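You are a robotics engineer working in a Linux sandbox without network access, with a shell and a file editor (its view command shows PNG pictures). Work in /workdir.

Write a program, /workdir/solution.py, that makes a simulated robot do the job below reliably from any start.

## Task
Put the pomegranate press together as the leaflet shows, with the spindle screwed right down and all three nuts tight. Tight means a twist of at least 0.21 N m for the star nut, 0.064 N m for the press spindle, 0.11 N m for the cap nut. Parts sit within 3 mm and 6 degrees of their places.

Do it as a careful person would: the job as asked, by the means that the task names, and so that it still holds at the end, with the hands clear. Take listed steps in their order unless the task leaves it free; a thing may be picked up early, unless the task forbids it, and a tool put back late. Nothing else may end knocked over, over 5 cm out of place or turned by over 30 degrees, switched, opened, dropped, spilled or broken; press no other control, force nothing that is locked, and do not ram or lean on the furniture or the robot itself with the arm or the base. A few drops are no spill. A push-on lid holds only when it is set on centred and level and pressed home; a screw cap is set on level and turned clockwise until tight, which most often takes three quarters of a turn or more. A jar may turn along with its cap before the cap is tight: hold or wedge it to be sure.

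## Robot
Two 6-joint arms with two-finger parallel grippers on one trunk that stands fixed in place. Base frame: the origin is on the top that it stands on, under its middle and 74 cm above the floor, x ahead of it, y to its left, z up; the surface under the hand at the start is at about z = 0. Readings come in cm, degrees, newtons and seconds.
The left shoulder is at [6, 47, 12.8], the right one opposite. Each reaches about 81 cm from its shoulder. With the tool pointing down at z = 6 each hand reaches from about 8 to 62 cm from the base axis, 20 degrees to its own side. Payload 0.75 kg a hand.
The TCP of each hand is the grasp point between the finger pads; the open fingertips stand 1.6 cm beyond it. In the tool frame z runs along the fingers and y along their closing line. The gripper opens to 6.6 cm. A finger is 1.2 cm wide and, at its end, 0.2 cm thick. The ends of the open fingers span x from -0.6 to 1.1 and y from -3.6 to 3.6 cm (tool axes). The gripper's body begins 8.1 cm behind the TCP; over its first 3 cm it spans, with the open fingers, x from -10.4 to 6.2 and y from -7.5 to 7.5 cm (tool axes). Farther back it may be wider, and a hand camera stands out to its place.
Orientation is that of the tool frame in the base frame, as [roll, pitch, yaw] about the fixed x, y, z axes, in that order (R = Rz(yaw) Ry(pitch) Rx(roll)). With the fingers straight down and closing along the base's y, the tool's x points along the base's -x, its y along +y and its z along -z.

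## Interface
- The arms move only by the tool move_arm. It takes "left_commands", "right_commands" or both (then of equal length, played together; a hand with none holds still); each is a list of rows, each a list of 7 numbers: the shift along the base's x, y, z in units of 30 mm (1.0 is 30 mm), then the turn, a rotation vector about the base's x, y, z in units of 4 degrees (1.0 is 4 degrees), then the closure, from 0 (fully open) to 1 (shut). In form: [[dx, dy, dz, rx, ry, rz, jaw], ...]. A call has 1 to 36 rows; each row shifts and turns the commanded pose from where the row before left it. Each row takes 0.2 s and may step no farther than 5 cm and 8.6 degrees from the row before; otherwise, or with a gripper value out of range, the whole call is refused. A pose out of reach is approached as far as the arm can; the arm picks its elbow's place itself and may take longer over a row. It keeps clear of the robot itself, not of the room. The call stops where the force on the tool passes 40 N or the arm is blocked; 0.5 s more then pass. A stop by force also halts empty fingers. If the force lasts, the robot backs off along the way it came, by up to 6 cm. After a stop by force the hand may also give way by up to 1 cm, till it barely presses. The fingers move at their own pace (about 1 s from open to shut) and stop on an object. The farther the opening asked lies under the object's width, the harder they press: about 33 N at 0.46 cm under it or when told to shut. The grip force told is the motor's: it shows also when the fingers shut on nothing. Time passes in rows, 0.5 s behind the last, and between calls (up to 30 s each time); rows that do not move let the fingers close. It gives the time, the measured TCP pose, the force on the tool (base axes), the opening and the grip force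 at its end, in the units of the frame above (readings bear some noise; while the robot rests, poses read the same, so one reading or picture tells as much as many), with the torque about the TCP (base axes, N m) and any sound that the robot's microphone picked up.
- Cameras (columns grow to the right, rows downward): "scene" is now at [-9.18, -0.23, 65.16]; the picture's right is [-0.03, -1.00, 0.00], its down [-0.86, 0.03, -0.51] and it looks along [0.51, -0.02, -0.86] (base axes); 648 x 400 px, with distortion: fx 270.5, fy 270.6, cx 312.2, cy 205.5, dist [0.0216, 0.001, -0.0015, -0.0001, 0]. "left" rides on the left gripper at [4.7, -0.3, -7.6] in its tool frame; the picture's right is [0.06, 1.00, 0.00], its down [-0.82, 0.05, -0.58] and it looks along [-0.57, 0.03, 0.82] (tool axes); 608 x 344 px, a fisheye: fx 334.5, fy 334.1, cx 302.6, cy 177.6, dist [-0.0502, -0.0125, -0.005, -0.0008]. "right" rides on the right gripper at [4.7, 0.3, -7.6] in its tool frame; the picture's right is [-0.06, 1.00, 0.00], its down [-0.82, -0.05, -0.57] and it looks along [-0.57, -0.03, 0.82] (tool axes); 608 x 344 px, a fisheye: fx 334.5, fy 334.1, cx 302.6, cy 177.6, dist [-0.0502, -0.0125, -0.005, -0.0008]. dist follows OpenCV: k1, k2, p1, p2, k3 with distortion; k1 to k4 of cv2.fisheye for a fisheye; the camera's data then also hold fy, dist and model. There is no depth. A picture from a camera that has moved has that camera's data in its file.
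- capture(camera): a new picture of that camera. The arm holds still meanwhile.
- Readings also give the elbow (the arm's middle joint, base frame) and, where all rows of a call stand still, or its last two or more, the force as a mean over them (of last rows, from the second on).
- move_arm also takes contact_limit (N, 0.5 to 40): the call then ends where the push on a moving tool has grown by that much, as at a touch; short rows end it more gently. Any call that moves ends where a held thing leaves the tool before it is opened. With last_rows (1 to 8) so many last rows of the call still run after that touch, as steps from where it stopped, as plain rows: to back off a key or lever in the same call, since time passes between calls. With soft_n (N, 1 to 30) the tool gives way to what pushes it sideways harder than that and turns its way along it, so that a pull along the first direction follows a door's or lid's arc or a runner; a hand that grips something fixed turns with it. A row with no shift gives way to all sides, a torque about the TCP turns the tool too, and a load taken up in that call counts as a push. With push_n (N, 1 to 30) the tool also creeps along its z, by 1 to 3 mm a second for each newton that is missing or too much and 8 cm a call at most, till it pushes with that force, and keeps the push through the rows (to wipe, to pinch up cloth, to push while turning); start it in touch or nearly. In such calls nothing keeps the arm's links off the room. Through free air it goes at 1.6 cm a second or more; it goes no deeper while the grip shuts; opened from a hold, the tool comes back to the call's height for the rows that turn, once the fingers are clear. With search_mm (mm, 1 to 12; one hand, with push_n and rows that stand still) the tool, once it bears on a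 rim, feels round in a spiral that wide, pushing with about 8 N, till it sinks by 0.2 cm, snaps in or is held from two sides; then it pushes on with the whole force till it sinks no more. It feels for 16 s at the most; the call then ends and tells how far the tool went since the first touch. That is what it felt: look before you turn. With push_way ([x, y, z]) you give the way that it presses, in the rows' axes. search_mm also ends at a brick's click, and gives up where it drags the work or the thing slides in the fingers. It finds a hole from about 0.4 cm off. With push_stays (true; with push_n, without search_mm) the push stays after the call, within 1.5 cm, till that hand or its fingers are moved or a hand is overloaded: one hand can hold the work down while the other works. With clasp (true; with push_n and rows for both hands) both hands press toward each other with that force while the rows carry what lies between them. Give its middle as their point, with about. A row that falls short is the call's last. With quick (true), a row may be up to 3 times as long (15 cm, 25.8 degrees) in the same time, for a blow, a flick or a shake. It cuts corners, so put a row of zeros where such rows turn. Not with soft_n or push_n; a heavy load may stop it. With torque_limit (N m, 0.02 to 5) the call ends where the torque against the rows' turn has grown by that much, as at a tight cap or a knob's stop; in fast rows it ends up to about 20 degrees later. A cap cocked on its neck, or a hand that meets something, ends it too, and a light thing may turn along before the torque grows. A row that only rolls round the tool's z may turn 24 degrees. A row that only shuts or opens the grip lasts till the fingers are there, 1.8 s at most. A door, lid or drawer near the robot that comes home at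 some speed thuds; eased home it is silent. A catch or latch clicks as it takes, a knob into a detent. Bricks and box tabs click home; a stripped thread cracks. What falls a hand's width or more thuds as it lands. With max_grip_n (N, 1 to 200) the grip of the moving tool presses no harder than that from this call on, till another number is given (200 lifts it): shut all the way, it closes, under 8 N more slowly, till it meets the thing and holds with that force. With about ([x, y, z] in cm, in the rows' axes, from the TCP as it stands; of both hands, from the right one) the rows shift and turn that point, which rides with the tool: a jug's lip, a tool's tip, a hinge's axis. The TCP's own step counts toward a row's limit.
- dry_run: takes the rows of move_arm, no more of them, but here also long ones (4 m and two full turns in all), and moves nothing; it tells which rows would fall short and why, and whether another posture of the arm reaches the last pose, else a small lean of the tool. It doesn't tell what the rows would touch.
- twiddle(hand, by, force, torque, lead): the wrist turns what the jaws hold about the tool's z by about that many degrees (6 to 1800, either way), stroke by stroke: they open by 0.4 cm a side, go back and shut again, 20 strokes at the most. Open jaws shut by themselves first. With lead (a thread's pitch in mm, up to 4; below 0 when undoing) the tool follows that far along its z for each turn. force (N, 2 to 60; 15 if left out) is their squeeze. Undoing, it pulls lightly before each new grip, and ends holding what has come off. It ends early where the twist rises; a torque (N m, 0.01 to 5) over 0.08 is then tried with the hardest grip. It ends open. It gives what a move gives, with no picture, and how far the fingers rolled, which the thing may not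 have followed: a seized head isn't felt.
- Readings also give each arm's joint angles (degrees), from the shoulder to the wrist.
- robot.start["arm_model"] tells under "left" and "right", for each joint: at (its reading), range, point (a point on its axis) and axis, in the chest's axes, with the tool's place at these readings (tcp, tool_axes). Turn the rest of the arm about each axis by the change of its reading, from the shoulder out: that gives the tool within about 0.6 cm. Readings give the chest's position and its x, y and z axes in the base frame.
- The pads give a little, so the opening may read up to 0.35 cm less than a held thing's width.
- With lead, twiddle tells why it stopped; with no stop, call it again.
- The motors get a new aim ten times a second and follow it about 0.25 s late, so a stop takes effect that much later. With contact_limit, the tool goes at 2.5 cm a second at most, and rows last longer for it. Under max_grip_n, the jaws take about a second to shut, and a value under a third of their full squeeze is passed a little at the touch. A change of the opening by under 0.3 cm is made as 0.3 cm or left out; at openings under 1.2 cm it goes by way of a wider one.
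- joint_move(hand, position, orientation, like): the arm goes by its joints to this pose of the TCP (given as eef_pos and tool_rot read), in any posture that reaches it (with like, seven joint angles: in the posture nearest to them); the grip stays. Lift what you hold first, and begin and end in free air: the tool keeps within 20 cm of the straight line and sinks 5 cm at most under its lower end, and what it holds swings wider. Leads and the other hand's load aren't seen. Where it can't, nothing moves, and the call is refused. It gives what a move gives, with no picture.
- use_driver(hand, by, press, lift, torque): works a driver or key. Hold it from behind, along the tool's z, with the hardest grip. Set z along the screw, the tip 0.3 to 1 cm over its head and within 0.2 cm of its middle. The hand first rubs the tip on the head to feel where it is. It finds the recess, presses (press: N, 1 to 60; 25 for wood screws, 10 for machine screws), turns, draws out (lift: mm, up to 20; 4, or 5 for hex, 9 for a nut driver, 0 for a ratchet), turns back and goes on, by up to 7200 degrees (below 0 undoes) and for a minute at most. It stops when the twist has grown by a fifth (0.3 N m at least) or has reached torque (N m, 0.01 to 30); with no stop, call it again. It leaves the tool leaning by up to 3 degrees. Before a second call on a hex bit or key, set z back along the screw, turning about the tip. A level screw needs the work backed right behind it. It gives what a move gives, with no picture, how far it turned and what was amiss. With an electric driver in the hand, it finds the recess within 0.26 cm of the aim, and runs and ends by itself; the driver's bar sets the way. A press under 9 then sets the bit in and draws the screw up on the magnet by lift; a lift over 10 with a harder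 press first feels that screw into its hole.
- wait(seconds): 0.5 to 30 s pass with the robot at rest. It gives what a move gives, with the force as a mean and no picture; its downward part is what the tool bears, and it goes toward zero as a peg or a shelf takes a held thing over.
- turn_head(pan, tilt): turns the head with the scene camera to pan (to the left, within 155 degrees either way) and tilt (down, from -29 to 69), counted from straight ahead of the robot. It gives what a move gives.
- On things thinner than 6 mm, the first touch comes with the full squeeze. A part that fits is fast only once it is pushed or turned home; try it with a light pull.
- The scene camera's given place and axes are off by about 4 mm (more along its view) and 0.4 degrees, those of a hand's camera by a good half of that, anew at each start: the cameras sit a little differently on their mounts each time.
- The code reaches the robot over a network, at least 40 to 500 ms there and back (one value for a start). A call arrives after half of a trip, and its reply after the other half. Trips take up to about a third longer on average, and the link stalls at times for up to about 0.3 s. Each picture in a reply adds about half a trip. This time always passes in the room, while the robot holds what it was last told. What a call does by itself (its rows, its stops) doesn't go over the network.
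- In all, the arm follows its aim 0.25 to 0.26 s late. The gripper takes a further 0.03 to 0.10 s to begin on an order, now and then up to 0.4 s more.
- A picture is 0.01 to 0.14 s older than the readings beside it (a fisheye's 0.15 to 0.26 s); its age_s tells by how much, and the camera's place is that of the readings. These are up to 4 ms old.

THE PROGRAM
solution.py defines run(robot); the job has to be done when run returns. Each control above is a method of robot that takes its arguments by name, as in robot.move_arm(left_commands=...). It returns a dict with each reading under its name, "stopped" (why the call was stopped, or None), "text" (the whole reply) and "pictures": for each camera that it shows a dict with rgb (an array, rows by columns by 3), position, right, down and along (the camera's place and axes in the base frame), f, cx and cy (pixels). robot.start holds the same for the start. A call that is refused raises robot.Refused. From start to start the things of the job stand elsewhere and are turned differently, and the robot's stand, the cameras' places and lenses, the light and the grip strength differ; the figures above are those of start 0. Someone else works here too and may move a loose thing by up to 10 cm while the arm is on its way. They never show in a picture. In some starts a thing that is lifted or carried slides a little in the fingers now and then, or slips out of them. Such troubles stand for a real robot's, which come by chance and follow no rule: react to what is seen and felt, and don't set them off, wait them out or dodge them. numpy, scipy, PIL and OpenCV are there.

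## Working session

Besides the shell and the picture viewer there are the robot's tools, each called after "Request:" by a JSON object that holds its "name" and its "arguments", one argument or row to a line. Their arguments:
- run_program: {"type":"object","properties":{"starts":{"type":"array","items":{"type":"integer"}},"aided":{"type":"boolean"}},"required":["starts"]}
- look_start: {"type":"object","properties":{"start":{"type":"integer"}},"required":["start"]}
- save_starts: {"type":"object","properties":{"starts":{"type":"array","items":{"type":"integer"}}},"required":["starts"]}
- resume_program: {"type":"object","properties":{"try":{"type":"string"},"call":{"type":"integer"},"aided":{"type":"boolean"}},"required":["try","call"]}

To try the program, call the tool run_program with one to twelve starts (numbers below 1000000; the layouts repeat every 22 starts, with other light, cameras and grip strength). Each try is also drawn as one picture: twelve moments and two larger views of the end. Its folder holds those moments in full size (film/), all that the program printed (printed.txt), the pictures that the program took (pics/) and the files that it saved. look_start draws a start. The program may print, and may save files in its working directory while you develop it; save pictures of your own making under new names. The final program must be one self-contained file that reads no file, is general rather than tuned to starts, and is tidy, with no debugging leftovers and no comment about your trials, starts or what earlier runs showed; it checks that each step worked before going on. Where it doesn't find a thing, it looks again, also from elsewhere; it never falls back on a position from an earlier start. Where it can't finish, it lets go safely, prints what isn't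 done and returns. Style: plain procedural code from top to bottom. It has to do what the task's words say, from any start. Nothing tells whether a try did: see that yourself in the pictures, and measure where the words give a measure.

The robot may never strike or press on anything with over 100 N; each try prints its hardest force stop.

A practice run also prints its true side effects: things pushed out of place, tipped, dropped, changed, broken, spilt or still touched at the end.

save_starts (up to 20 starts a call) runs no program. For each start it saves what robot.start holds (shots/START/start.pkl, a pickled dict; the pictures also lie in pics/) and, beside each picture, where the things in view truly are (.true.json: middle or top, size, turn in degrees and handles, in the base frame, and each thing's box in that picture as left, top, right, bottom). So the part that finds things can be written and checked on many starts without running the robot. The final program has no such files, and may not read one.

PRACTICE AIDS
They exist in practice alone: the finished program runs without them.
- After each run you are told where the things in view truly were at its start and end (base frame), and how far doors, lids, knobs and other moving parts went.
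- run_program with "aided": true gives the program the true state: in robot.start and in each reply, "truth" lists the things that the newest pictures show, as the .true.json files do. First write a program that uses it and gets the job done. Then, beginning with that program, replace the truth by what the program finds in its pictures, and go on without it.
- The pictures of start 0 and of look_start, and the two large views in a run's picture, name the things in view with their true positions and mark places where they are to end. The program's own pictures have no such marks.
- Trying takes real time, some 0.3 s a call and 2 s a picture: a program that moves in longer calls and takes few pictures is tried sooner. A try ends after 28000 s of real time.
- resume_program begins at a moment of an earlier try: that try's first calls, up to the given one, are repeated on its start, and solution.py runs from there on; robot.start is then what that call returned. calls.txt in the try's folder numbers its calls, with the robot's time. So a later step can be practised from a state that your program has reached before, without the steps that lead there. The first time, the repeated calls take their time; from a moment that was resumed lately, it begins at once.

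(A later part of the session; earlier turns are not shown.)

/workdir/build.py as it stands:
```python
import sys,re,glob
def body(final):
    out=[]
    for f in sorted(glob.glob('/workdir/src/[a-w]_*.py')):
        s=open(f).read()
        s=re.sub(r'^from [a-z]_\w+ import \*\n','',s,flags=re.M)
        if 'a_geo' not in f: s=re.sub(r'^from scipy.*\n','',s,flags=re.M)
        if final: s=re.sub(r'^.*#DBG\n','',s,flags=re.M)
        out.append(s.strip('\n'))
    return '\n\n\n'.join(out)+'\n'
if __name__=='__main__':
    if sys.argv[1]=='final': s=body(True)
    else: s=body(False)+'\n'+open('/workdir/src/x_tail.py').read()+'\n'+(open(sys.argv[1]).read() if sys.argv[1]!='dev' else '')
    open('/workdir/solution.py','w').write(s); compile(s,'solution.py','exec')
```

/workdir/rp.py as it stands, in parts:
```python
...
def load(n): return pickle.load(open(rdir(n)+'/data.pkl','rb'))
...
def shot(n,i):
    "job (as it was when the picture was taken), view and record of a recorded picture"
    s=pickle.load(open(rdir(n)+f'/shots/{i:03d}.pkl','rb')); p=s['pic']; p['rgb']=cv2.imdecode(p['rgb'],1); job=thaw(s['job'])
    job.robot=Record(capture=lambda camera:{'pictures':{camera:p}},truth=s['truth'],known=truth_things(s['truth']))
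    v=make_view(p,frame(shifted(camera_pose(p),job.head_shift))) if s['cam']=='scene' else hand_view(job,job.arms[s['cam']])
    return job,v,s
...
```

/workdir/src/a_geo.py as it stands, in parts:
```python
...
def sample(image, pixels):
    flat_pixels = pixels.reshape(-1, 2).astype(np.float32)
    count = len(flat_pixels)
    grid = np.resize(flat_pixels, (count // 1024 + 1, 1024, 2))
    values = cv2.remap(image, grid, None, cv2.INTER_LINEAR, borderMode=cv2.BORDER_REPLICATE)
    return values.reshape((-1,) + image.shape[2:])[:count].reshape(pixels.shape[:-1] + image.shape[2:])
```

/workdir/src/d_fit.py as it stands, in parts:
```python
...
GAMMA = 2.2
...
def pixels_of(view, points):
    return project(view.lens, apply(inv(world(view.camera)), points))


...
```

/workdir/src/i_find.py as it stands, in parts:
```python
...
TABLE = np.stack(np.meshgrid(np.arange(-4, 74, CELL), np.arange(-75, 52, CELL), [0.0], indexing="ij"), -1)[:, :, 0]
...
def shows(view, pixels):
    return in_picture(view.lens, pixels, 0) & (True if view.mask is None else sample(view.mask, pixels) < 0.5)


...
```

```bash
cd /workdir && sed -n 330,480p src/i_find.py; python q51.py 047 400 '[15]'; cat q51.py
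```

```text
            found.append((match * colour_match(view, thing.kind, T, solids, job.edge) / (1 + 2 * far ** 4), T))
    return sorted(found, key=lambda sighting: -sighting[0])


def stock_rack(job):
    """Puts the tubes and washers that have not left the rack on their places there."""
    rack = job.things["rack"]
    for kind in ("tube", "washer"):
        for number, place in enumerate(RACK_PLACES[kind], 1):
            thing = job.things[f"{kind} {number}"]
            if thing.racked:
                thing.T, thing.seen = rack.T @ pose(place), rack.seen


def note_place(thing, T):
    """Takes over where a thing is seen, unless it still lies where it was measured from close by."""
    if not (thing.seen and thing.measured and norm((T - thing.T)[:2, 3]) < 2.5):
        thing.T, thing.seen, thing.measured = T, True, False


def assign(job, view, things):
    """Gives each of these things the sighting that suits all of them best, if there is one."""
    solids = [other for other in job.things.values() if other.seen and not any(other is thing for thing in things)]
    hidden = hidden_by(view, solids)
    places, options = [], {}
    for row, thing in enumerate(things):
        spec = LOOKS[thing.kind]
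        for score, T in sightings(job, view, thing, solids, hidden)[::-1]:
            ray = unit(np.r_[middle_of(thing.shape, T)[:2], spec.level] - world(view.camera)[:3, 3])
            column = next((k for k, place in enumerate(places) if norm(place - ray) < 0.028), len(places))
            places[column:column + 1] = [ray]
            if score > spec.least:
                options[row, column] = score * (1.5 if thing.seen and norm((T - thing.T)[:2, 3]) < 2 else 1), T
    job.scores = {things[r].name: round(s, 2) for (r, c), (s, _) in sorted(options.items(), key=lambda o: o[1][0])}  #DBG
    worth = np.zeros((len(things), len(places) + len(things)))
    for key, (score, _) in options.items():
        worth[key] = score
    for key in zip(*linear_sum_assignment(-worth)):
        if key in options:
            note_place(things[key[0]], options[key][1])


def map_clutter(job, view):
    """Posts over all that is neither bare table nor a known thing, as high as the head's view allows it to be."""
    known = [thing for thing in job.things.values() if thing.seen] + robot_solids()
    strange = (likeness(view, *WOOD) < 0.1) & ~maximum_filter(binary_fill_holes(hidden_by(view, known)), 9)
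    strange = cv2.morphologyEx(strange.astype(np.float32), cv2.MORPH_OPEN, np.ones((3, 3)))
    ground = lattice((0, 70), (job.edge + 3, 58), (0, 0), 1.5)
    filled = np.array([sample(strange, pixels_of(view, ground + UP * z)) > 0.4 for z in range(27)])
    heights = np.cumprod(filled, axis=0).sum(0)
    job.clutter = [(x, y, 1.1, top if top > 24 else min(top + 1, 9)) for (x, y, _), top in zip(ground, heights) if top]
    job.clutter += [(x, job.edge - 17, 6, 14) for x in range(14, 75, 6)]


def head_view(job, pan=0):
    command(job, "turn_head", pan=pan, tilt=56)
    picture = job.robot.capture(camera="scene")["pictures"]["scene"]
    return make_view(picture, frame(shifted(camera_pose(picture), job.head_shift)))


def follow_base(job, view, radius, turns):
    """Finds the base, with the parts on it, near its last place. Gives the match."""
    base = job.things["base"]
    base.prior, base.sigma = base.T, np.array([radius, radius, 0.1, 0.3, 0.3, 10])
    match = search(view, base, with_parts(job, base), [], radius, turns)
    base.T, base.sigma = flat(*base.T[:2, 3], 0, yaw_of(base.T)), np.zeros(6)
    return match


def survey(job, view):
    """Finds what is on the table in a picture of the head's camera."""
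    solids, job.edge = [], table_edge(view)
    job.wall = wall_foot(view, job.edge) - 1
    for kind in LARGE:
        thing = job.things[kind]
        if kind == "base" and thing.seen:
            follow_base(job, view, 11, range(-24, 25, 6))
        elif is_loose(thing) and not (kind == "leaflet" and thing.seen):
            for score, T in sightings(job, view, thing, solids, hidden_by(view, solids))[:1]:
                if score > LOOKS[kind].least:
                    note_place(thing, T)
        if is_loose(thing) and thing.seen:
            solids += with_parts(job, thing)
    stock_rack(job)
    assign(job, view, [thing for thing in job.things.values()
                       if is_loose(thing) and not thing.racked and thing.kind not in LARGE + ("spindle",)])
    map_clutter(job, view)


def lose_sight(thing):
    thing.not_at.append(middle_of(thing.shape, thing.T))
    thing.seen, thing.racked = False, thing.racked and len(thing.not_at) < 2
    return Trouble(f"the {thing.name} is not where it was seen")


def is_lying_spindle(thing):
    return thing.kind == "spindle" and thing.seen and tilt_of(thing.T) > 45


def measure_spindle(job, arm, thing):
    """Looks straight down on the lying spindle, and on the rack if that is near. Faint finds count if they agree."""
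    rack, middle = job.things["rack"], middle_of(thing.shape, thing.T)
    finds = [(0.5, thing.T)] * thing.measured
    for distance, side in ((16, 0), (20, 50), (14, -50)):
        steep = tool_pose(middle, bearing(middle - SHOULDER[arm.side]) + side, -30)
        bring_camera(job, arm, middle, distance, steep, lean_cost=1.0)
        view = hand_view(job, arm)
        if rack.seen and norm(middle - rack.T[:3, 3]) < 14:
            match, T = match_on_table(view, rack, rack.T, [], 1.5, (-2, 2))
            print('  rack', round(match, 2), as_six(inv(rack.T) @ T))  #DBG
            rack.T = flat(*T[:2, 3], 0, yaw_of(T)) if match > 0.3 else rack.T
            stock_rack(job)
        score, T = spot_spindle(job, view, middle + lattice((-4, 4), (-4, 4), (0, 0), 0.5))
        print('  spindle', round(score, 2), middle_of(thing.shape, T), round(bearing(T[:3, 2])))  #DBG
        support = [other for other, U in finds if norm(as_six(inv(T) @ U) / np.repeat((0.7, 12), 3)) < 1]
        if score > 0.53 or score + max(support, default=0) > 0.79:
            thing.T, thing.measured = T, True
            return
        finds.append((score, T))
    raise lose_sight(thing)


def looking_arm(job, point):
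    """The arm for a look at this point, with its fingers and the other arm out of the way."""
    arm, other = (job.arms[side] for side in ("left", "right")[::1 if point[1] > 12 else -1])
    park(job, other)
    set_gap(job, arm, FULL_GAP)
    return arm


def sweep(job, things, count):
    """Looks for things with the hands' cameras, first round the places where they are likeliest."""
    spots = [*lattice((6, 60), (job.edge + 8, 8), (0, 0), 14), *lattice((20, 60), (20, 34), (0, 0), 14)]
    spots += [thing.T[:3, 3] * (1, 1, 0) for thing in things if not thing.seen and thing.T[0, 3] < job.wall]
    for _ in range(count):
        lost = [thing for thing in things if not thing.seen]
        if not lost or not spots:
            break
        likeliest = lost[0].T[:3, 3] if lost[0].T[0, 3] < job.wall else job.things["rack"].T[:3, 3] + (3, 8, 0)
        spot = spots.pop(int(np.argmin(norm(np.array(spots) - likeliest))))
        try:
            arm = looking_arm(job, spot)
            bring_camera(job, arm, spot, 27, tool_pose(spot, bearing(spot - SHOULDER[arm.side]), -15))
            assign(job, hand_view(job, arm), lost)
            print('  sweep', [thing.name for thing in lost], job.scores)  #DBG
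            for thing in filter(is_lying_spindle, lost):
                measure_spindle(job, arm, thing)
        except Trouble:
            continue
15 right [ 39.4 -15.4  15.5] [('press spindle', None)]
exec(open('rp.py').read())
ims=[]
for i in eval(sys.argv[3]):
    job,v,s=shot((int(sys.argv[1]),int(sys.argv[2])),i)
    im=over(v,[],sc=1.25,tag=i); ims.append(im); print(i,s['cam'],world(v.camera)[:3,3].round(1),[ (t['name'],t.get('middle')) for t in s['truth'] if 'spindle' in t['name']])
mont(ims,2,'v/o.png')
```

View /workdir/v/o.png

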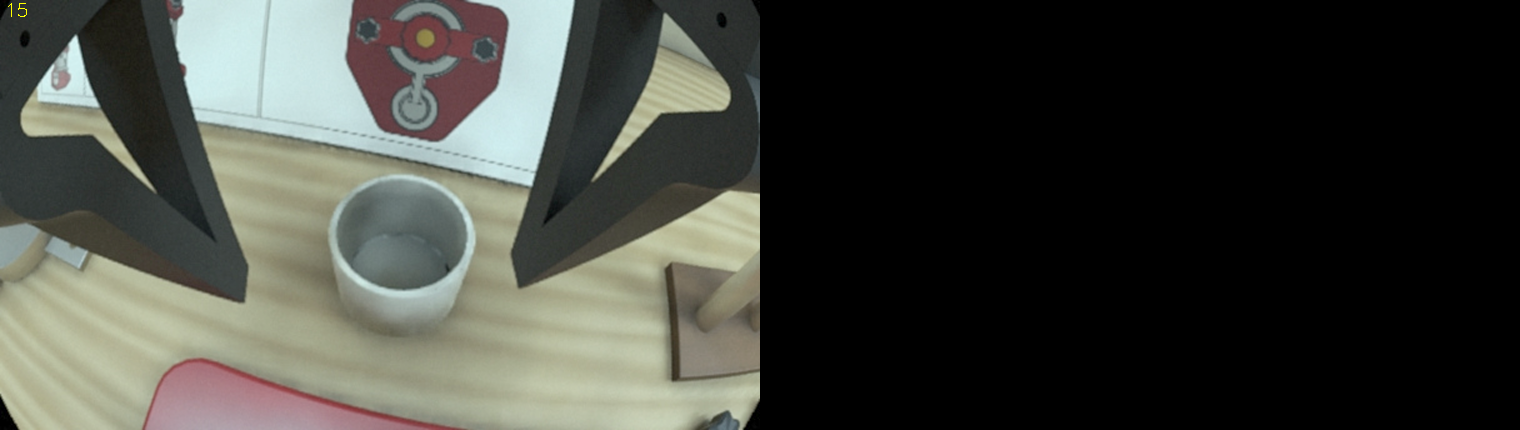

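```bash
cd /workdir && cat > q61.py <<'EOF'
from rp import *
import os
for d in sorted(glob.glob('runs/04[137]_start*')+glob.glob('runs/03[78]_start*')):
    n=(int(d[5:8]),int(d.split('start')[1])); out={}
    for i in range(0,60,2):
        if not os.path.exists(f'{d}/shots/{i:03d}.pkl'): break
        s=pickle.load(open(f'{d}/shots/{i:03d}.pkl','rb'))
        if len(out.get(s['cam'],[]))>=4: continue
        job,v,s=shot(n,i)
        r,g,b=np.moveaxis(np.log(v.light)/GAMMA,-1,0); raw=np.stack([g,r-g,g-b],-1)
        P=TABLE[::3,::3].reshape(-1,3); P=P[(P[:,1]>max(job.edge,-55))*(P[:,0]<64)]
        px=pixels_of(v,P); some=sample(raw,px[shows(v,px)])
        if len(some)<50: continue
        H,e1,e2=np.histogram2d(some[:,1],some[:,2],bins=(np.arange(-.3,.7,.02),np.arange(-.2,.9,.02))); H=cv2.GaussianBlur(H,(0,0),1.5); a,b=np.unravel_index(H.argmax(),H.shape)
        m=some[(abs(some[:,1]-e1[a]-.01)<.04)&(abs(some[:,2]-e2[b]-.01)<.05)]
        out.setdefault(s['cam'],[]).append(np.r_[np.median(m,0),len(m)/len(some)])
    print(n,{c:np.median(o,0) for c,o in out.items()},flush=True)
EOF
timeout 550 python q61.py
```

```text
(37, 219) {'scene': array([4.96, 0.26, 0.39, 0.52], dtype=float32), 'right': array([5.1 , 0.25, 0.41, 0.48], dtype=float32), 'left': array([5.16, 0.21, 0.39, 0.66], dtype=float32)}
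(37, 220) {'scene': array([4.83, 0.22, 0.35, 0.6 ], dtype=float32), 'right': array([4.79, 0.18, 0.35, 0.45], dtype=float32), 'left': array([4.96, 0.18, 0.34, 0.66], dtype=float32)}
(37, 221) {'scene': array([4.89, 0.25, 0.39, 0.58], dtype=float32), 'right': array([5.  , 0.23, 0.36, 0.53], dtype=float32), 'left': array([4.93, 0.2 , 0.33, 0.55], dtype=float32)}
(37, 222) {'scene': array([4.7 , 0.25, 0.37, 0.52], dtype=float32), 'right': array([5.04, 0.23, 0.38, 0.53], dtype=float32)}
(37, 223) {'scene': array([4.83, 0.23, 0.39, 0.61], dtype=float32), 'right': array([5.01, 0.24, 0.4 , 0.56], dtype=float32), 'left': array([4.97, 0.22, 0.4 , 0.67], dtype=float32)}
(37, 224) {'scene': array([4.79, 0.22, 0.35, 0.62], dtype=float32), 'right': array([4.87, 0.22, 0.35, 0.53], dtype=float32), 'left': array([4.94, 0.19, 0.34, 0.58], dtype=float32)}
(37, 225) {'scene': array([4.87, 0.22, 0.39, 0.62], dtype=float32), 'right': array([4.92, 0.19, 0.39, 0.52], dtype=float32), 'left': array([4.81, 0.2 , 0.37, 0.5 ], dtype=float32)}
(37, 226) {'scene': array([4.66, 0.24, 0.37, 0.61], dtype=float32), 'right': array([5.03, 0.23, 0.33, 0.5 ], dtype=float32), 'left': array([4.99, 0.24, 0.33, 0.6 ], dtype=float32)}
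(37, 227) {'scene': array([4.72, 0.19, 0.38, 0.57], dtype=float32), 'right': array([5.12, 0.18, 0.37, 0.53], dtype=float32), 'left': array([5.13, 0.21, 0.36, 0.7 ], dtype=float32)}
(37, 228) {'scene': array([4.78, 0.25, 0.39, 0.58], dtype=float32), 'right': array([4.98, 0.22, 0.39, 0.46], dtype=float32), 'left': array([4.88, 0.21, 0.38, 0.65], dtype=float32)}
(37, 229) {'scene': array([4.88, 0.18, 0.33, 0.58], dtype=float32), 'right': array([4.96, 0.15, 0.35, 0.52], dtype=float32)}
(37, 230) {'scene': array([4.98, 0.27, 0.39, 0.58], dtype=float32), 'right': array([5.14, 0.27, 0.36, 0.58], dtype=float32), 'left': array([5.1 , 0.22, 0.35, 0.61], dtype=float32)}
(38, 231) {'scene': array([4.79, 0.22, 0.39, 0.57], dtype=float32), 'right': array([5.01, 0.2 , 0.39, 0.51], dtype=float32), 'left': array([5.07, 0.21, 0.37, 0.65], dtype=float32)}
(38, 232) {'scene': array([4.82, 0.26, 0.38, 0.58], dtype=float32), 'right': array([5.05, 0.24, 0.38, 0.47], dtype=float32), 'left': array([4.97, 0.24, 0.37, 0.56], dtype=float32)}
(38, 233) {'scene': array([4.72, 0.21, 0.36, 0.61], dtype=float32), 'right': array([5.  , 0.18, 0.35, 0.51], dtype=float32), 'left': array([4.98, 0.2 , 0.36, 0.62], dtype=float32)}
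(38, 234) {'scene': array([4.83, 0.29, 0.39, 0.64], dtype=float32), 'right': array([4.91, 0.24, 0.38, 0.58], dtype=float32), 'left': array([4.97, 0.24, 0.34, 0.64], dtype=float32)}
(38, 235) {'scene': array([4.85, 0.21, 0.37, 0.56], dtype=float32), 'right': array([5.18, 0.14, 0.31, 0.54], dtype=float32), 'left': array([5.12, 0.21, 0.35, 0.59], dtype=float32)}
(38, 236) {'scene': array([4.87, 0.23, 0.36, 0.57], dtype=float32), 'right': array([5.02, 0.24, 0.37, 0.54], dtype=float32), 'left': array([4.98, 0.24, 0.39, 0.47], dtype=float32)}
(38, 237) {'scene': array([4.85, 0.19, 0.3 , 0.63], dtype=float32), 'right': array([4.97, 0.23, 0.35, 0.55], dtype=float32), 'left': array([4.94, 0.21, 0.33, 0.64], dtype=float32)}
(38, 238) {'scene': array([4.67, 0.23, 0.37, 0.62], dtype=float32), 'right': array([4.94, 0.21, 0.37, 0.52], dtype=float32), 'left': array([5.01, 0.21, 0.34, 0.66], dtype=float32)}
(38, 239) {'scene': array([4.74, 0.25, 0.35, 0.61], dtype=float32), 'right': array([5.02, 0.17, 0.31, 0.53], dtype=float32), 'left': array([4.94, 0.23, 0.34, 0.58], dtype=float32)}
(38, 240) {'scene': array([4.91, 0.22, 0.45, 0.6 ], dtype=float32), 'right': array([4.99, 0.21, 0.4 , 0.58], dtype=float32), 'left': array([5.01, 0.26, 0.43, 0.59], dtype=float32)}
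(38, 241) {'scene': array([4.82, 0.25, 0.35, 0.57], dtype=float32), 'right': array([5.06, 0.19, 0.33, 0.48], dtype=float32), 'left': array([4.99, 0.18, 0.34, 0.52], dtype=float32)}
(38, 242) {'scene': array([4.75, 0.25, 0.37, 0.6 ], dtype=float32), 'right': array([5.01, 0.24, 0.39, 0.49], dtype=float32), 'left': array([4.84, 0.2 , 0.34, 0.66], dtype=float32)}
(41, 264) {'scene': array([4.77, 0.23, 0.37, 0.58], dtype=float32), 'right': array([5.09, 0.22, 0.39, 0.48], dtype=float32), 'left': array([4.96, 0.23, 0.38, 0.67], dtype=float32)}
(41, 265) {'scene': array([4.74, 0.24, 0.41, 0.57], dtype=float32), 'right': array([5.  , 0.28, 0.45, 0.53], dtype=float32), 'left': array([4.95, 0.26, 0.44, 0.55], dtype=float32)}
(41, 269) {'scene': array([5.06, 0.2 , 0.37, 0.59], dtype=float32), 'right': array([5.06, 0.27, 0.41, 0.57], dtype=float32), 'left': array([5.09, 0.28, 0.4 , 0.61], dtype=float32)}
(41, 272) {'scene': array([5.01, 0.19, 0.31, 0.55], dtype=float32), 'right': array([5.17, 0.18, 0.31, 0.55], dtype=float32), 'left': array([5.09, 0.2 , 0.31, 0.62], dtype=float32)}
(41, 276) {'scene': array([4.71, 0.21, 0.39, 0.55], dtype=float32), 'right': array([5.05, 0.23, 0.41, 0.48], dtype=float32), 'left': array([4.92, 0.25, 0.44, 0.56], dtype=float32)}
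(41, 277) {'scene': array([4.89, 0.12, 0.31, 0.63], dtype=float32), 'right': array([4.97, 0.22, 0.38, 0.49], dtype=float32), 'left': array([5.03, 0.21, 0.37, 0.62], dtype=float32)}
(41, 278) {'scene': array([4.92, 0.23, 0.36, 0.62], dtype=float32), 'right': array([5.12, 0.17, 0.3 , 0.55], dtype=float32), 'left': array([5.13, 0.12, 0.27, 0.67], dtype=float32)}
(41, 279) {'scene': array([4.99, 0.26, 0.37, 0.56], dtype=float32), 'right': array([5.17, 0.26, 0.35, 0.51], dtype=float32), 'left': array([5.26, 0.23, 0.34, 0.55], dtype=float32)}
(41, 280) {'scene': array([4.84, 0.22, 0.35, 0.55], dtype=float32), 'right': array([5.03, 0.18, 0.33, 0.52], dtype=float32), 'left': array([5.03, 0.25, 0.37, 0.58], dtype=float32)}
(41, 282) {'scene': array([5.  , 0.26, 0.39, 0.63], dtype=float32), 'right': array([5.17, 0.26, 0.38, 0.53], dtype=float32), 'left': array([4.99, 0.23, 0.37, 0.64], dtype=float32)}
(41, 284) {'scene': array([4.85, 0.25, 0.39, 0.63], dtype=float32), 'right': array([4.87, 0.29, 0.42, 0.56], dtype=float32), 'left': array([5.01, 0.26, 0.4 , 0.59], dtype=float32)}
(41, 285) {'scene': array([4.74, 0.24, 0.42, 0.56], dtype=float32), 'right': array([4.96, 0.25, 0.43, 0.48], dtype=float32), 'left': array([5.02, 0.23, 0.4 , 0.61], dtype=float32)}
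(43, 265) {'scene': array([4.74, 0.24, 0.41, 0.57], dtype=float32), 'right': array([5.01, 0.28, 0.45, 0.54], dtype=float32), 'left': array([4.95, 0.26, 0.44, 0.56], dtype=float32)}
(43, 269) {'scene': array([5.05, 0.2 , 0.37, 0.58], dtype=float32), 'right': array([5.07, 0.27, 0.41, 0.56], dtype=float32), 'left': array([5.02, 0.29, 0.41, 0.51], dtype=float32)}
(43, 277) {'scene': array([4.89, 0.12, 0.31, 0.63], dtype=float32), 'right': array([4.97, 0.22, 0.38, 0.49], dtype=float32), 'left': array([5.03, 0.21, 0.37, 0.61], dtype=float32)}
(43, 284) {'scene': array([4.85, 0.25, 0.39, 0.63], dtype=float32), 'right': array([4.87, 0.29, 0.42, 0.56], dtype=float32), 'left': array([5.02, 0.26, 0.39, 0.63], dtype=float32)}
(43, 293) {'scene': array([4.68, 0.28, 0.39, 0.62], dtype=float32), 'right': array([4.89, 0.22, 0.38, 0.5 ], dtype=float32), 'left': array([4.98, 0.24, 0.36, 0.7 ], dtype=float32)}
(43, 294) {'scene': array([4.86, 0.22, 0.41, 0.57], dtype=float32), 'right': array([5.03, 0.22, 0.4 , 0.48], dtype=float32), 'left': array([5.03, 0.2 , 0.39, 0.67], dtype=float32)}
(43, 298) {'scene': array([4.9 , 0.24, 0.39, 0.56], dtype=float32), 'right': array([5.05, 0.2 , 0.36, 0.47], dtype=float32), 'left': array([5.14, 0.24, 0.42, 0.61], dtype=float32)}
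(43, 299) {'scene': array([5.13, 0.23, 0.35, 0.61], dtype=float32), 'right': array([5.17, 0.22, 0.3 , 0.51], dtype=float32), 'left': array([5.11, 0.22, 0.32, 0.61], dtype=float32)}
(43, 301) {'scene': array([5.01, 0.22, 0.33, 0.56], dtype=float32), 'right': array([5.04, 0.23, 0.37, 0.56], dtype=float32), 'left': array([5.09, 0.24, 0.35, 0.61], dtype=float32)}
(43, 302) {'scene': array([4.75, 0.21, 0.31, 0.59], dtype=float32), 'right': array([4.97, 0.2 , 0.31, 0.55], dtype=float32), 'left': array([4.9 , 0.2 , 0.31, 0.54], dtype=float32)}
(43, 304) {'scene': array([4.72, 0.24, 0.37, 0.63], dtype=float32), 'right': array([4.82, 0.25, 0.38, 0.51], dtype=float32), 'left': array([5.  , 0.24, 0.37, 0.64], dtype=float32)}
(43, 306) {'scene': array([4.7 , 0.25, 0.39, 0.65], dtype=float32), 'right': array([4.91, 0.25, 0.4 , 0.5 ], dtype=float32), 'left': array([4.96, 0.21, 0.37, 0.65], dtype=float32)}
(47, 400) {'scene': array([4.97, 0.25, 0.36, 0.57], dtype=float32), 'right': array([ 5.13, -0.03,  0.22,  0.53], dtype=float32), 'left': array([5.01, 0.24, 0.36, 0.52], dtype=float32)}
(47, 401) {'scene': array([4.81, 0.27, 0.38, 0.62], dtype=float32), 'right': array([5.01, 0.23, 0.38, 0.6 ], dtype=float32), 'left': array([4.97, 0.28, 0.4 , 0.57], dtype=float32)}
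(47, 402) {'scene': array([4.99, 0.21, 0.36, 0.52], dtype=float32), 'right': array([5.19, 0.21, 0.33, 0.5 ], dtype=float32), 'left': array([5.14, 0.22, 0.36, 0.57], dtype=float32)}
(47, 403) {'scene': array([4.94, 0.25, 0.35, 0.61], dtype=float32), 'right': array([5.24, 0.27, 0.36, 0.47], dtype=float32), 'left': array([5.12, 0.22, 0.33, 0.69], dtype=float32)}
(47, 404) {'scene': array([4.73, 0.25, 0.39, 0.57], dtype=float32), 'right': array([4.84, 0.21, 0.39, 0.53], dtype=float32), 'left': array([4.94, 0.2 , 0.39, 0.67], dtype=float32)}
(47, 405) {'scene': array([4.96, 0.23, 0.34, 0.56], dtype=float32), 'right': array([4.95, 0.22, 0.32, 0.52], dtype=float32), 'left': array([5.06, 0.29, 0.36, 0.63], dtype=float32)}
(47, 406) {'scene': array([4.92, 0.21, 0.29, 0.64], dtype=float32), 'right': array([5.05, 0.14, 0.26, 0.56], dtype=float32), 'left': array([4.92, 0.18, 0.3 , 0.59], dtype=float32)}
(47, 407) {'scene': array([4.85, 0.17, 0.31, 0.62], dtype=float32), 'right': array([5.06, 0.21, 0.35, 0.51], dtype=float32), 'left': array([5.05, 0.19, 0.33, 0.58], dtype=float32)}
(47, 408) {'scene': array([4.98, 0.22, 0.39, 0.55], dtype=float32), 'right': array([5.1 , 0.25, 0.4 , 0.46], dtype=float32), 'left': array([5.12, 0.19, 0.36, 0.59], dtype=float32)}
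(47, 409) {'scene': array([4.87, 0.25, 0.37, 0.62], dtype=float32), 'right': array([4.97, 0.22, 0.38, 0.59], dtype=float32), 'left': array([4.88, 0.19, 0.35, 0.56], dtype=float32)}
(47, 410) {'scene': array([4.71, 0.27, 0.38, 0.6 ], dtype=float32), 'right': array([4.96, 0.25, 0.37, 0.55], dtype=float32), 'left': array([4.98, 0.28, 0.39, 0.66], dtype=float32)}
(47, 416) {'scene': array([4.75, 0.19, 0.33, 0.61], dtype=float32), 'right': array([4.91, 0.17, 0.29, 0.6 ], dtype=float32), 'left': array([4.85, 0.21, 0.33, 0.61], dtype=float32)}
```

```bash
cd /workdir && ls shots | wc -l; ls shots | sort -n | tr '\n' ' '; ls shots/1; cat src/h_look.py | head -70; sed -n 1,45p src/d_fit.py; df -h /workdir | tail -1
```

```text
40
0 1 2 3 4 5 6 7 8 9 10 11 12 13 14 15 16 17 18 19 20 21 22 23 24 25 26 27 28 29 30 31 32 33 34 35 36 37 38 39 pics
start.pkl
from g_move import *
from scipy.optimize import least_squares
# ---------------------------------------------------------------- measuring with the hand cameras

FINGER_OUTLINE = np.array([(-3.3, 0.88, -7.2), (-0.1, 0, 1.66), (0.9, 0, 1.7), (0.85, 0.25, 1.62), (1.76, 2.15, -2.85),
                           (2.54, 2.0, -4.29), (2.54, 2.6, -4.29), (3.2, 3.0, -5.6), (2.0, 5.0, -8.1), (0, 3, -9.5)])
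FINGER_EDGES = [((1.0, -0.009, 1.699), (-0.133, -0.02, 1.686), 6), ((-0.133, -0.02, 1.686), (-2.572, 0.661, -5), 24),
                ((0.881, 0.323, 1.5), (1.682, 2.027, -2.5), 20), ((2.559, 1.6, -4.332), (2.559, 2.2, -4.332), 4)]


def finger_shape(sign):
    shape = new_shape()
    for a, b, count in FINGER_EDGES:
        add_line(shape, np.multiply(a, (1, sign, 1)), np.multiply(b, (1, sign, 1)), count)
    return shape


def finger_mask(lens, mount, gap):
    mask = np.zeros(lens.size[::-1], np.uint8)
    outline = np.linspace(FINGER_OUTLINE, np.roll(FINGER_OUTLINE, -1, 0), 8, endpoint=False, axis=1).reshape(-1, 3)
    for sign in (-1, 1):
        pixels = project(lens, apply(inv(mount), (outline + (0, gap / 2, 0)) * (1, sign, 1)))
        cv2.fillPoly(mask, [np.round(pixels * 8).astype(np.int32)], 1, shift=3)
    return cv2.dilate(mask, np.ones((5, 5), np.uint8)).astype(np.float32)


def hand_view(job, arm):
    picture = job.robot.capture(camera=arm.side)["pictures"][arm.side]
    view = make_view(picture, frame(hand_pose(arm) @ arm.mount))
    view.mask = finger_mask(view.lens, arm.mount, arm.gap)
    return view


def looking_at(arm, point, distance, azimuth, lean=0.0, bank=0.0):
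    """The tool pose that shows the point between the fingers."""
    T = tool_pose((0, 0, 0), azimuth, lean) @ pose(R=rot((bank, 0, 0)))
    return shifted(T, point - apply(T @ arm.mount, (0, 0, distance)))


def bring_camera(job, arm, point, distance, like, lean_cost=0.25):
    """Travels to a free pose, turned much like the given one, from which the hand's camera shows the point."""
    room, across = surroundings(job, arm), unit(np.cross(point - SHOULDER[arm.side], UP))
    changes = itertools.product((0, -30, 30, -70, 70, -120, 120, 180), (0, 12, -12, 25, -25, 40), (0, 3, 7, 12))
    for turn, lean, farther in sorted(changes, key=lambda change: np.abs(change) @ (0.1, lean_cost, 0.7)):
        T = pose(R=rot(across * lean)) @ spin(turn) @ like
        T = shifted(T, point - apply(T @ arm.mount, (0, -1.5, distance + farther)))
        looks_down = tilt_of(T @ arm.mount) > 115
        if looks_down and within_limits(motor_angles(arm, T), 2) and clearance(room, T, 2) > 2 and plan(arm, room, T):
            return travel(job, arm, T)
    raise Trouble("the camera can't be brought over a place")


def calibrate_mount(job, arm):
    """Finds where the camera really sits from the edges of the fingers at several openings."""
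    camera = frame(arm.mount, (0.2, 0.2, 0.3, 0.17, 0.17, 0.17))
    sights = []
    for gap in (3.0, 4.8, FULL_GAP):
        set_gap(job, arm, gap)
        relax(job, arm)
        view = make_view(job.robot.capture(camera=arm.side)["pictures"][arm.side], camera)
        fingers = [frame(pose((0, sign * arm.gap / 2, 0)), shape=finger_shape(sign)) for sign in (-1, 1)]
        sights.append((view, fingers, []))
    fit(sights, (25, 14, 8, 4, 2))
    arm.mount = camera.T


def shift_scores(view, edges, reach):
    """For each shift of the edges in the picture, how well they then lie on edges that run the same way."""
    if not hasattr(view, "slopes"):
        clear = 1 if view.mask is None else 1 - view.mask[..., None]
from b_solid import *
# ---------------------------------------------------------------- fitting shapes to pictures

GAMMA = 2.2
FOCUS_RANGE = 5.5


def frame(T, sigma=(0, 0, 0, 0, 0, 0), parent=None, shape=None):
    """A rigid frame on its parent. A fit may move it by about sigma (cm and degrees, in its own axes)."""
    return Record(T=T.copy(), prior=T.copy(), sigma=np.array(sigma, float), parent=parent, shape=shape,
                  covariance=None)


def world(f):
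    return f.T if f.parent is None else world(f.parent) @ f.T


def chain(f):
    return [] if f is None else [f] + chain(f.parent)


def make_view(picture, camera):
    """A picture prepared for edge search, taken from the frame camera."""
    rgb = picture["rgb"].astype(np.float32)
    light = blurred((rgb + 6) ** GAMMA, 0.7)
    return Record(lens=lens_of(picture), rgb=rgb, light=light, camera=camera, mask=None, focus=None)


def pixels_of(view, points):
    return project(view.lens, apply(inv(world(view.camera)), points))


def unhidden(view, points, solids):
    eye = world(view.camera)[:3, 3]
    rays = points - eye
    free = np.ones(len(points), bool)
    limit = 1 - 0.07 / norm(rays)
    for solid in solids:
        back = inv(world(solid))
        free &= first_hit(solid.shape, apply(back, eye), rays @ back[:3, :3].T) > limit
    return free


def visible_edges(view, body, solids):
    """The edges of a body that this view shows: own points, pixels and normals in the picture.
/dev/vda        252G   14G   68G  18% /
```

Request:
{"name": "save_starts", "arguments": {
  "starts": [400,500,501,502,503,504,505,506,507,508,509,510,511,512,513,514,515,516,517,518]
}}

```text
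shots/400: start.pkl, pics/000_scene.true.json, pics/000_right.true.json, pics/000_left.true.json
shots/500: start.pkl, pics/000_scene.true.json, pics/000_right.true.json, pics/000_left.true.json
shots/501: start.pkl, pics/000_scene.true.json, pics/000_right.true.json, pics/000_left.true.json
shots/502: start.pkl, pics/000_scene.true.json, pics/000_right.true.json, pics/000_left.true.json
shots/503: start.pkl, pics/000_scene.true.json, pics/000_right.true.json, pics/000_left.true.json
shots/504: start.pkl, pics/000_scene.true.json, pics/000_right.true.json, pics/000_left.true.json
shots/505: start.pkl, pics/000_scene.true.json, pics/000_right.true.json, pics/000_left.true.json
shots/506: start.pkl, pics/000_scene.true.json, pics/000_right.true.json, pics/000_left.true.json
shots/507: start.pkl, pics/000_scene.true.json, pics/000_right.true.json, pics/000_left.true.json
shots/508: start.pkl, pics/000_scene.true.json, pics/000_right.true.json, pics/000_left.true.json
shots/509: start.pkl, pics/000_scene.true.json, pics/000_right.true.json, pics/000_left.true.json
shots/510: start.pkl, pics/000_scene.true.json, pics/000_right.true.json, pics/000_left.true.json
shots/511: start.pkl, pics/000_scene.true.json, pics/000_right.true.json, pics/000_left.true.json
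shots/512: start.pkl, pics/000_scene.true.json, pics/000_right.true.json, pics/000_left.true.json
shots/513: start.pkl, pics/000_scene.true.json, pics/000_right.true.json, pics/000_left.true.json
shots/514: start.pkl, pics/000_scene.true.json, pics/000_right.true.json, pics/000_left.true.json
shots/515: start.pkl, pics/000_scene.true.json, pics/000_right.true.json, pics/000_left.true.json
shots/516: start.pkl, pics/000_scene.true.json, pics/000_right.true.json, pics/000_left.true.json
shots/517: start.pkl, pics/000_scene.true.json, pics/000_right.true.json, pics/000_left.true.json
shots/518: start.pkl, pics/000_scene.true.json, pics/000_right.true.json, pics/000_left.true.json
```

Request:
{"name": "save_starts", "arguments": {
  "starts": [519,520,521,522,523,524,525,526,527,528,529,530,531,532,533,534,535,536,537,538]
}}

```text
shots/519: start.pkl, pics/000_scene.true.json, pics/000_right.true.json, pics/000_left.true.json
shots/520: start.pkl, pics/000_scene.true.json, pics/000_right.true.json, pics/000_left.true.json
shots/521: start.pkl, pics/000_scene.true.json, pics/000_right.true.json, pics/000_left.true.json
shots/522: start.pkl, pics/000_scene.true.json, pics/000_right.true.json, pics/000_left.true.json
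shots/523: start.pkl, pics/000_scene.true.json, pics/000_right.true.json, pics/000_left.true.json
shots/524: start.pkl, pics/000_scene.true.json, pics/000_right.true.json, pics/000_left.true.json
shots/525: start.pkl, pics/000_scene.true.json, pics/000_right.true.json, pics/000_left.true.json
shots/526: start.pkl, pics/000_scene.true.json, pics/000_right.true.json, pics/000_left.true.json
shots/527: start.pkl, pics/000_scene.true.json, pics/000_right.true.json, pics/000_left.true.json
shots/528: start.pkl, pics/000_scene.true.json, pics/000_right.true.json, pics/000_left.true.json
shots/529: start.pkl, pics/000_scene.true.json, pics/000_right.true.json, pics/000_left.true.json
shots/530: start.pkl, pics/000_scene.true.json, pics/000_right.true.json, pics/000_left.true.json
shots/531: start.pkl, pics/000_scene.true.json, pics/000_right.true.json, pics/000_left.true.json
shots/532: start.pkl, pics/000_scene.true.json, pics/000_right.true.json, pics/000_left.true.json
shots/533: start.pkl, pics/000_scene.true.json, pics/000_right.true.json, pics/000_left.true.json
shots/534: start.pkl, pics/000_scene.true.json, pics/000_right.true.json, pics/000_left.true.json
shots/535: start.pkl, pics/000_scene.true.json, pics/000_right.true.json, pics/000_left.true.json
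shots/536: start.pkl, pics/000_scene.true.json, pics/000_right.true.json, pics/000_left.true.json
shots/537: start.pkl, pics/000_scene.true.json, pics/000_right.true.json, pics/000_left.true.json
shots/538: start.pkl, pics/000_scene.true.json, pics/000_right.true.json, pics/000_left.true.json
```

Request:
{"name": "save_starts", "arguments": {
  "starts": [539,540,541,542,543,544,545,546,547,548,549,550,551,552,553,554,555,556,557,558]
}}

```text
shots/539: start.pkl, pics/000_scene.true.json, pics/000_right.true.json, pics/000_left.true.json
shots/540: start.pkl, pics/000_scene.true.json, pics/000_right.true.json, pics/000_left.true.json
shots/541: start.pkl, pics/000_scene.true.json, pics/000_right.true.json, pics/000_left.true.json
shots/542: start.pkl, pics/000_scene.true.json, pics/000_right.true.json, pics/000_left.true.json
shots/543: start.pkl, pics/000_scene.true.json, pics/000_right.true.json, pics/000_left.true.json
shots/544: start.pkl, pics/000_scene.true.json, pics/000_right.true.json, pics/000_left.true.json
shots/545: start.pkl, pics/000_scene.true.json, pics/000_right.true.json, pics/000_left.true.json
shots/546: start.pkl, pics/000_scene.true.json, pics/000_right.true.json, pics/000_left.true.json
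shots/547: start.pkl, pics/000_scene.true.json, pics/000_right.true.json, pics/000_left.true.json
shots/548: start.pkl, pics/000_scene.true.json, pics/000_right.true.json, pics/000_left.true.json
shots/549: start.pkl, pics/000_scene.true.json, pics/000_right.true.json, pics/000_left.true.json
shots/550: start.pkl, pics/000_scene.true.json, pics/000_right.true.json, pics/000_left.true.json
shots/551: start.pkl, pics/000_scene.true.json, pics/000_right.true.json, pics/000_left.true.json
shots/552: start.pkl, pics/000_scene.true.json, pics/000_right.true.json, pics/000_left.true.json
shots/553: start.pkl, pics/000_scene.true.json, pics/000_right.true.json, pics/000_left.true.json
shots/554: start.pkl, pics/000_scene.true.json, pics/000_right.true.json, pics/000_left.true.json
shots/555: start.pkl, pics/000_scene.true.json, pics/000_right.true.json, pics/000_left.true.json
shots/556: start.pkl, pics/000_scene.true.json, pics/000_right.true.json, pics/000_left.true.json
shots/557: start.pkl, pics/000_scene.true.json, pics/000_right.true.json, pics/000_left.true.json
shots/558: start.pkl, pics/000_scene.true.json, pics/000_right.true.json, pics/000_left.true.json
```

Request:
{"name": "save_starts", "arguments": {
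  "starts": [559,560,561,562,563,564,565,566,567,568,569,570,571,572,573,574,575,576,577,578]
}}

```text
shots/559: start.pkl, pics/000_scene.true.json, pics/000_right.true.json, pics/000_left.true.json
shots/560: start.pkl, pics/000_scene.true.json, pics/000_right.true.json, pics/000_left.true.json
shots/561: start.pkl, pics/000_scene.true.json, pics/000_right.true.json, pics/000_left.true.json
shots/562: start.pkl, pics/000_scene.true.json, pics/000_right.true.json, pics/000_left.true.json
shots/563: start.pkl, pics/000_scene.true.json, pics/000_right.true.json, pics/000_left.true.json
shots/564: start.pkl, pics/000_scene.true.json, pics/000_right.true.json, pics/000_left.true.json
shots/565: start.pkl, pics/000_scene.true.json, pics/000_right.true.json, pics/000_left.true.json
shots/566: start.pkl, pics/000_scene.true.json, pics/000_right.true.json, pics/000_left.true.json
shots/567: start.pkl, pics/000_scene.true.json, pics/000_right.true.json, pics/000_left.true.json
shots/568: start.pkl, pics/000_scene.true.json, pics/000_right.true.json, pics/000_left.true.json
shots/569: start.pkl, pics/000_scene.true.json, pics/000_right.true.json, pics/000_left.true.json
shots/570: start.pkl, pics/000_scene.true.json, pics/000_right.true.json, pics/000_left.true.json
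shots/571: start.pkl, pics/000_scene.true.json, pics/000_right.true.json, pics/000_left.true.json
shots/572: start.pkl, pics/000_scene.true.json, pics/000_right.true.json, pics/000_left.true.json
shots/573: start.pkl, pics/000_scene.true.json, pics/000_right.true.json, pics/000_left.true.json
shots/574: start.pkl, pics/000_scene.true.json, pics/000_right.true.json, pics/000_left.true.json
shots/575: start.pkl, pics/000_scene.true.json, pics/000_right.true.json, pics/000_left.true.json
shots/576: start.pkl, pics/000_scene.true.json, pics/000_right.true.json, pics/000_left.true.json
shots/577: start.pkl, pics/000_scene.true.json, pics/000_right.true.json, pics/000_left.true.json
shots/578: start.pkl, pics/000_scene.true.json, pics/000_right.true.json, pics/000_left.true.json
```

Request:
{"name": "save_starts", "arguments": {
  "starts": [579,580,581,582,583,584,585,586,587,588,589,590,591,592,593,594,595,596,597,598]
}}

```text
shots/579: start.pkl, pics/000_scene.true.json, pics/000_right.true.json, pics/000_left.true.json
shots/580: start.pkl, pics/000_scene.true.json, pics/000_right.true.json, pics/000_left.true.json
shots/581: start.pkl, pics/000_scene.true.json, pics/000_right.true.json, pics/000_left.true.json
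shots/582: start.pkl, pics/000_scene.true.json, pics/000_right.true.json, pics/000_left.true.json
shots/583: start.pkl, pics/000_scene.true.json, pics/000_right.true.json, pics/000_left.true.json
shots/584: start.pkl, pics/000_scene.true.json, pics/000_right.true.json, pics/000_left.true.json
shots/585: start.pkl, pics/000_scene.true.json, pics/000_right.true.json, pics/000_left.true.json
shots/586: start.pkl, pics/000_scene.true.json, pics/000_right.true.json, pics/000_left.true.json
shots/587: start.pkl, pics/000_scene.true.json, pics/000_right.true.json, pics/000_left.true.json
shots/588: start.pkl, pics/000_scene.true.json, pics/000_right.true.json, pics/000_left.true.json
shots/589: start.pkl, pics/000_scene.true.json, pics/000_right.true.json, pics/000_left.true.json
shots/590: start.pkl, pics/000_scene.true.json, pics/000_right.true.json, pics/000_left.true.json
shots/591: start.pkl, pics/000_scene.true.json, pics/000_right.true.json, pics/000_left.true.json
shots/592: start.pkl, pics/000_scene.true.json, pics/000_right.true.json, pics/000_left.true.json
shots/593: start.pkl, pics/000_scene.true.json, pics/000_right.true.json, pics/000_left.true.json
shots/594: start.pkl, pics/000_scene.true.json, pics/000_right.true.json, pics/000_left.true.json
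shots/595: start.pkl, pics/000_scene.true.json, pics/000_right.true.json, pics/000_left.true.json
shots/596: start.pkl, pics/000_scene.true.json, pics/000_right.true.json, pics/000_left.true.json
shots/597: start.pkl, pics/000_scene.true.json, pics/000_right.true.json, pics/000_left.true.json
shots/598: start.pkl, pics/000_scene.true.json, pics/000_right.true.json, pics/000_left.true.json
```

Request:
{"name": "save_starts", "arguments": {
  "starts": [599,600,601,602,603,604,605,606,607,608,609,610,611,612,613,614,615,616,617,618]
}}

```text
shots/599: start.pkl, pics/000_scene.true.json, pics/000_right.true.json, pics/000_left.true.json
shots/600: start.pkl, pics/000_scene.true.json, pics/000_right.true.json, pics/000_left.true.json
shots/601: start.pkl, pics/000_scene.true.json, pics/000_right.true.json, pics/000_left.true.json
shots/602: start.pkl, pics/000_scene.true.json, pics/000_right.true.json, pics/000_left.true.json
shots/603: start.pkl, pics/000_scene.true.json, pics/000_right.true.json, pics/000_left.true.json
shots/604: start.pkl, pics/000_scene.true.json, pics/000_right.true.json, pics/000_left.true.json
shots/605: start.pkl, pics/000_scene.true.json, pics/000_right.true.json, pics/000_left.true.json
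shots/606: start.pkl, pics/000_scene.true.json, pics/000_right.true.json, pics/000_left.true.json
shots/607: start.pkl, pics/000_scene.true.json, pics/000_right.true.json, pics/000_left.true.json
shots/608: start.pkl, pics/000_scene.true.json, pics/000_right.true.json, pics/000_left.true.json
shots/609: start.pkl, pics/000_scene.true.json, pics/000_right.true.json, pics/000_left.true.json
shots/610: start.pkl, pics/000_scene.true.json, pics/000_right.true.json, pics/000_left.true.json
shots/611: start.pkl, pics/000_scene.true.json, pics/000_right.true.json, pics/000_left.true.json
shots/612: start.pkl, pics/000_scene.true.json, pics/000_right.true.json, pics/000_left.true.json
shots/613: start.pkl, pics/000_scene.true.json, pics/000_right.true.json, pics/000_left.true.json
shots/614: start.pkl, pics/000_scene.true.json, pics/000_right.true.json, pics/000_left.true.json
shots/615: start.pkl, pics/000_scene.true.json, pics/000_right.true.json, pics/000_left.true.json
shots/616: start.pkl, pics/000_scene.true.json, pics/000_right.true.json, pics/000_left.true.json
shots/617: start.pkl, pics/000_scene.true.json, pics/000_right.true.json, pics/000_left.true.json
shots/618: start.pkl, pics/000_scene.true.json, pics/000_right.true.json, pics/000_left.true.json
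```

Request:
{"name": "save_starts", "arguments": {
  "starts": [619,620,621,622,623,624,625,626,627,628,629,630,631,632,633,634,635,636,637,638]
}}

```text
shots/619: start.pkl, pics/000_scene.true.json, pics/000_right.true.json, pics/000_left.true.json
shots/620: start.pkl, pics/000_scene.true.json, pics/000_right.true.json, pics/000_left.true.json
shots/621: start.pkl, pics/000_scene.true.json, pics/000_right.true.json, pics/000_left.true.json
shots/622: start.pkl, pics/000_scene.true.json, pics/000_right.true.json, pics/000_left.true.json
shots/623: start.pkl, pics/000_scene.true.json, pics/000_right.true.json, pics/000_left.true.json
shots/624: start.pkl, pics/000_scene.true.json, pics/000_right.true.json, pics/000_left.true.json
shots/625: start.pkl, pics/000_scene.true.json, pics/000_right.true.json, pics/000_left.true.json
shots/626: start.pkl, pics/000_scene.true.json, pics/000_right.true.json, pics/000_left.true.json
shots/627: start.pkl, pics/000_scene.true.json, pics/000_right.true.json, pics/000_left.true.json
shots/628: start.pkl, pics/000_scene.true.json, pics/000_right.true.json, pics/000_left.true.json
shots/629: start.pkl, pics/000_scene.true.json, pics/000_right.true.json, pics/000_left.true.json
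shots/630: start.pkl, pics/000_scene.true.json, pics/000_right.true.json, pics/000_left.true.json
shots/631: start.pkl, pics/000_scene.true.json, pics/000_right.true.json, pics/000_left.true.json
shots/632: start.pkl, pics/000_scene.true.json, pics/000_right.true.json, pics/000_left.true.json
shots/633: start.pkl, pics/000_scene.true.json, pics/000_right.true.json, pics/000_left.true.json
shots/634: start.pkl, pics/000_scene.true.json, pics/000_right.true.json, pics/000_left.true.json
shots/635: start.pkl, pics/000_scene.true.json, pics/000_right.true.json, pics/000_left.true.json
shots/636: start.pkl, pics/000_scene.true.json, pics/000_right.true.json, pics/000_left.true.json
shots/637: start.pkl, pics/000_scene.true.json, pics/000_right.true.json, pics/000_left.true.json
shots/638: start.pkl, pics/000_scene.true.json, pics/000_right.true.json, pics/000_left.true.json
```

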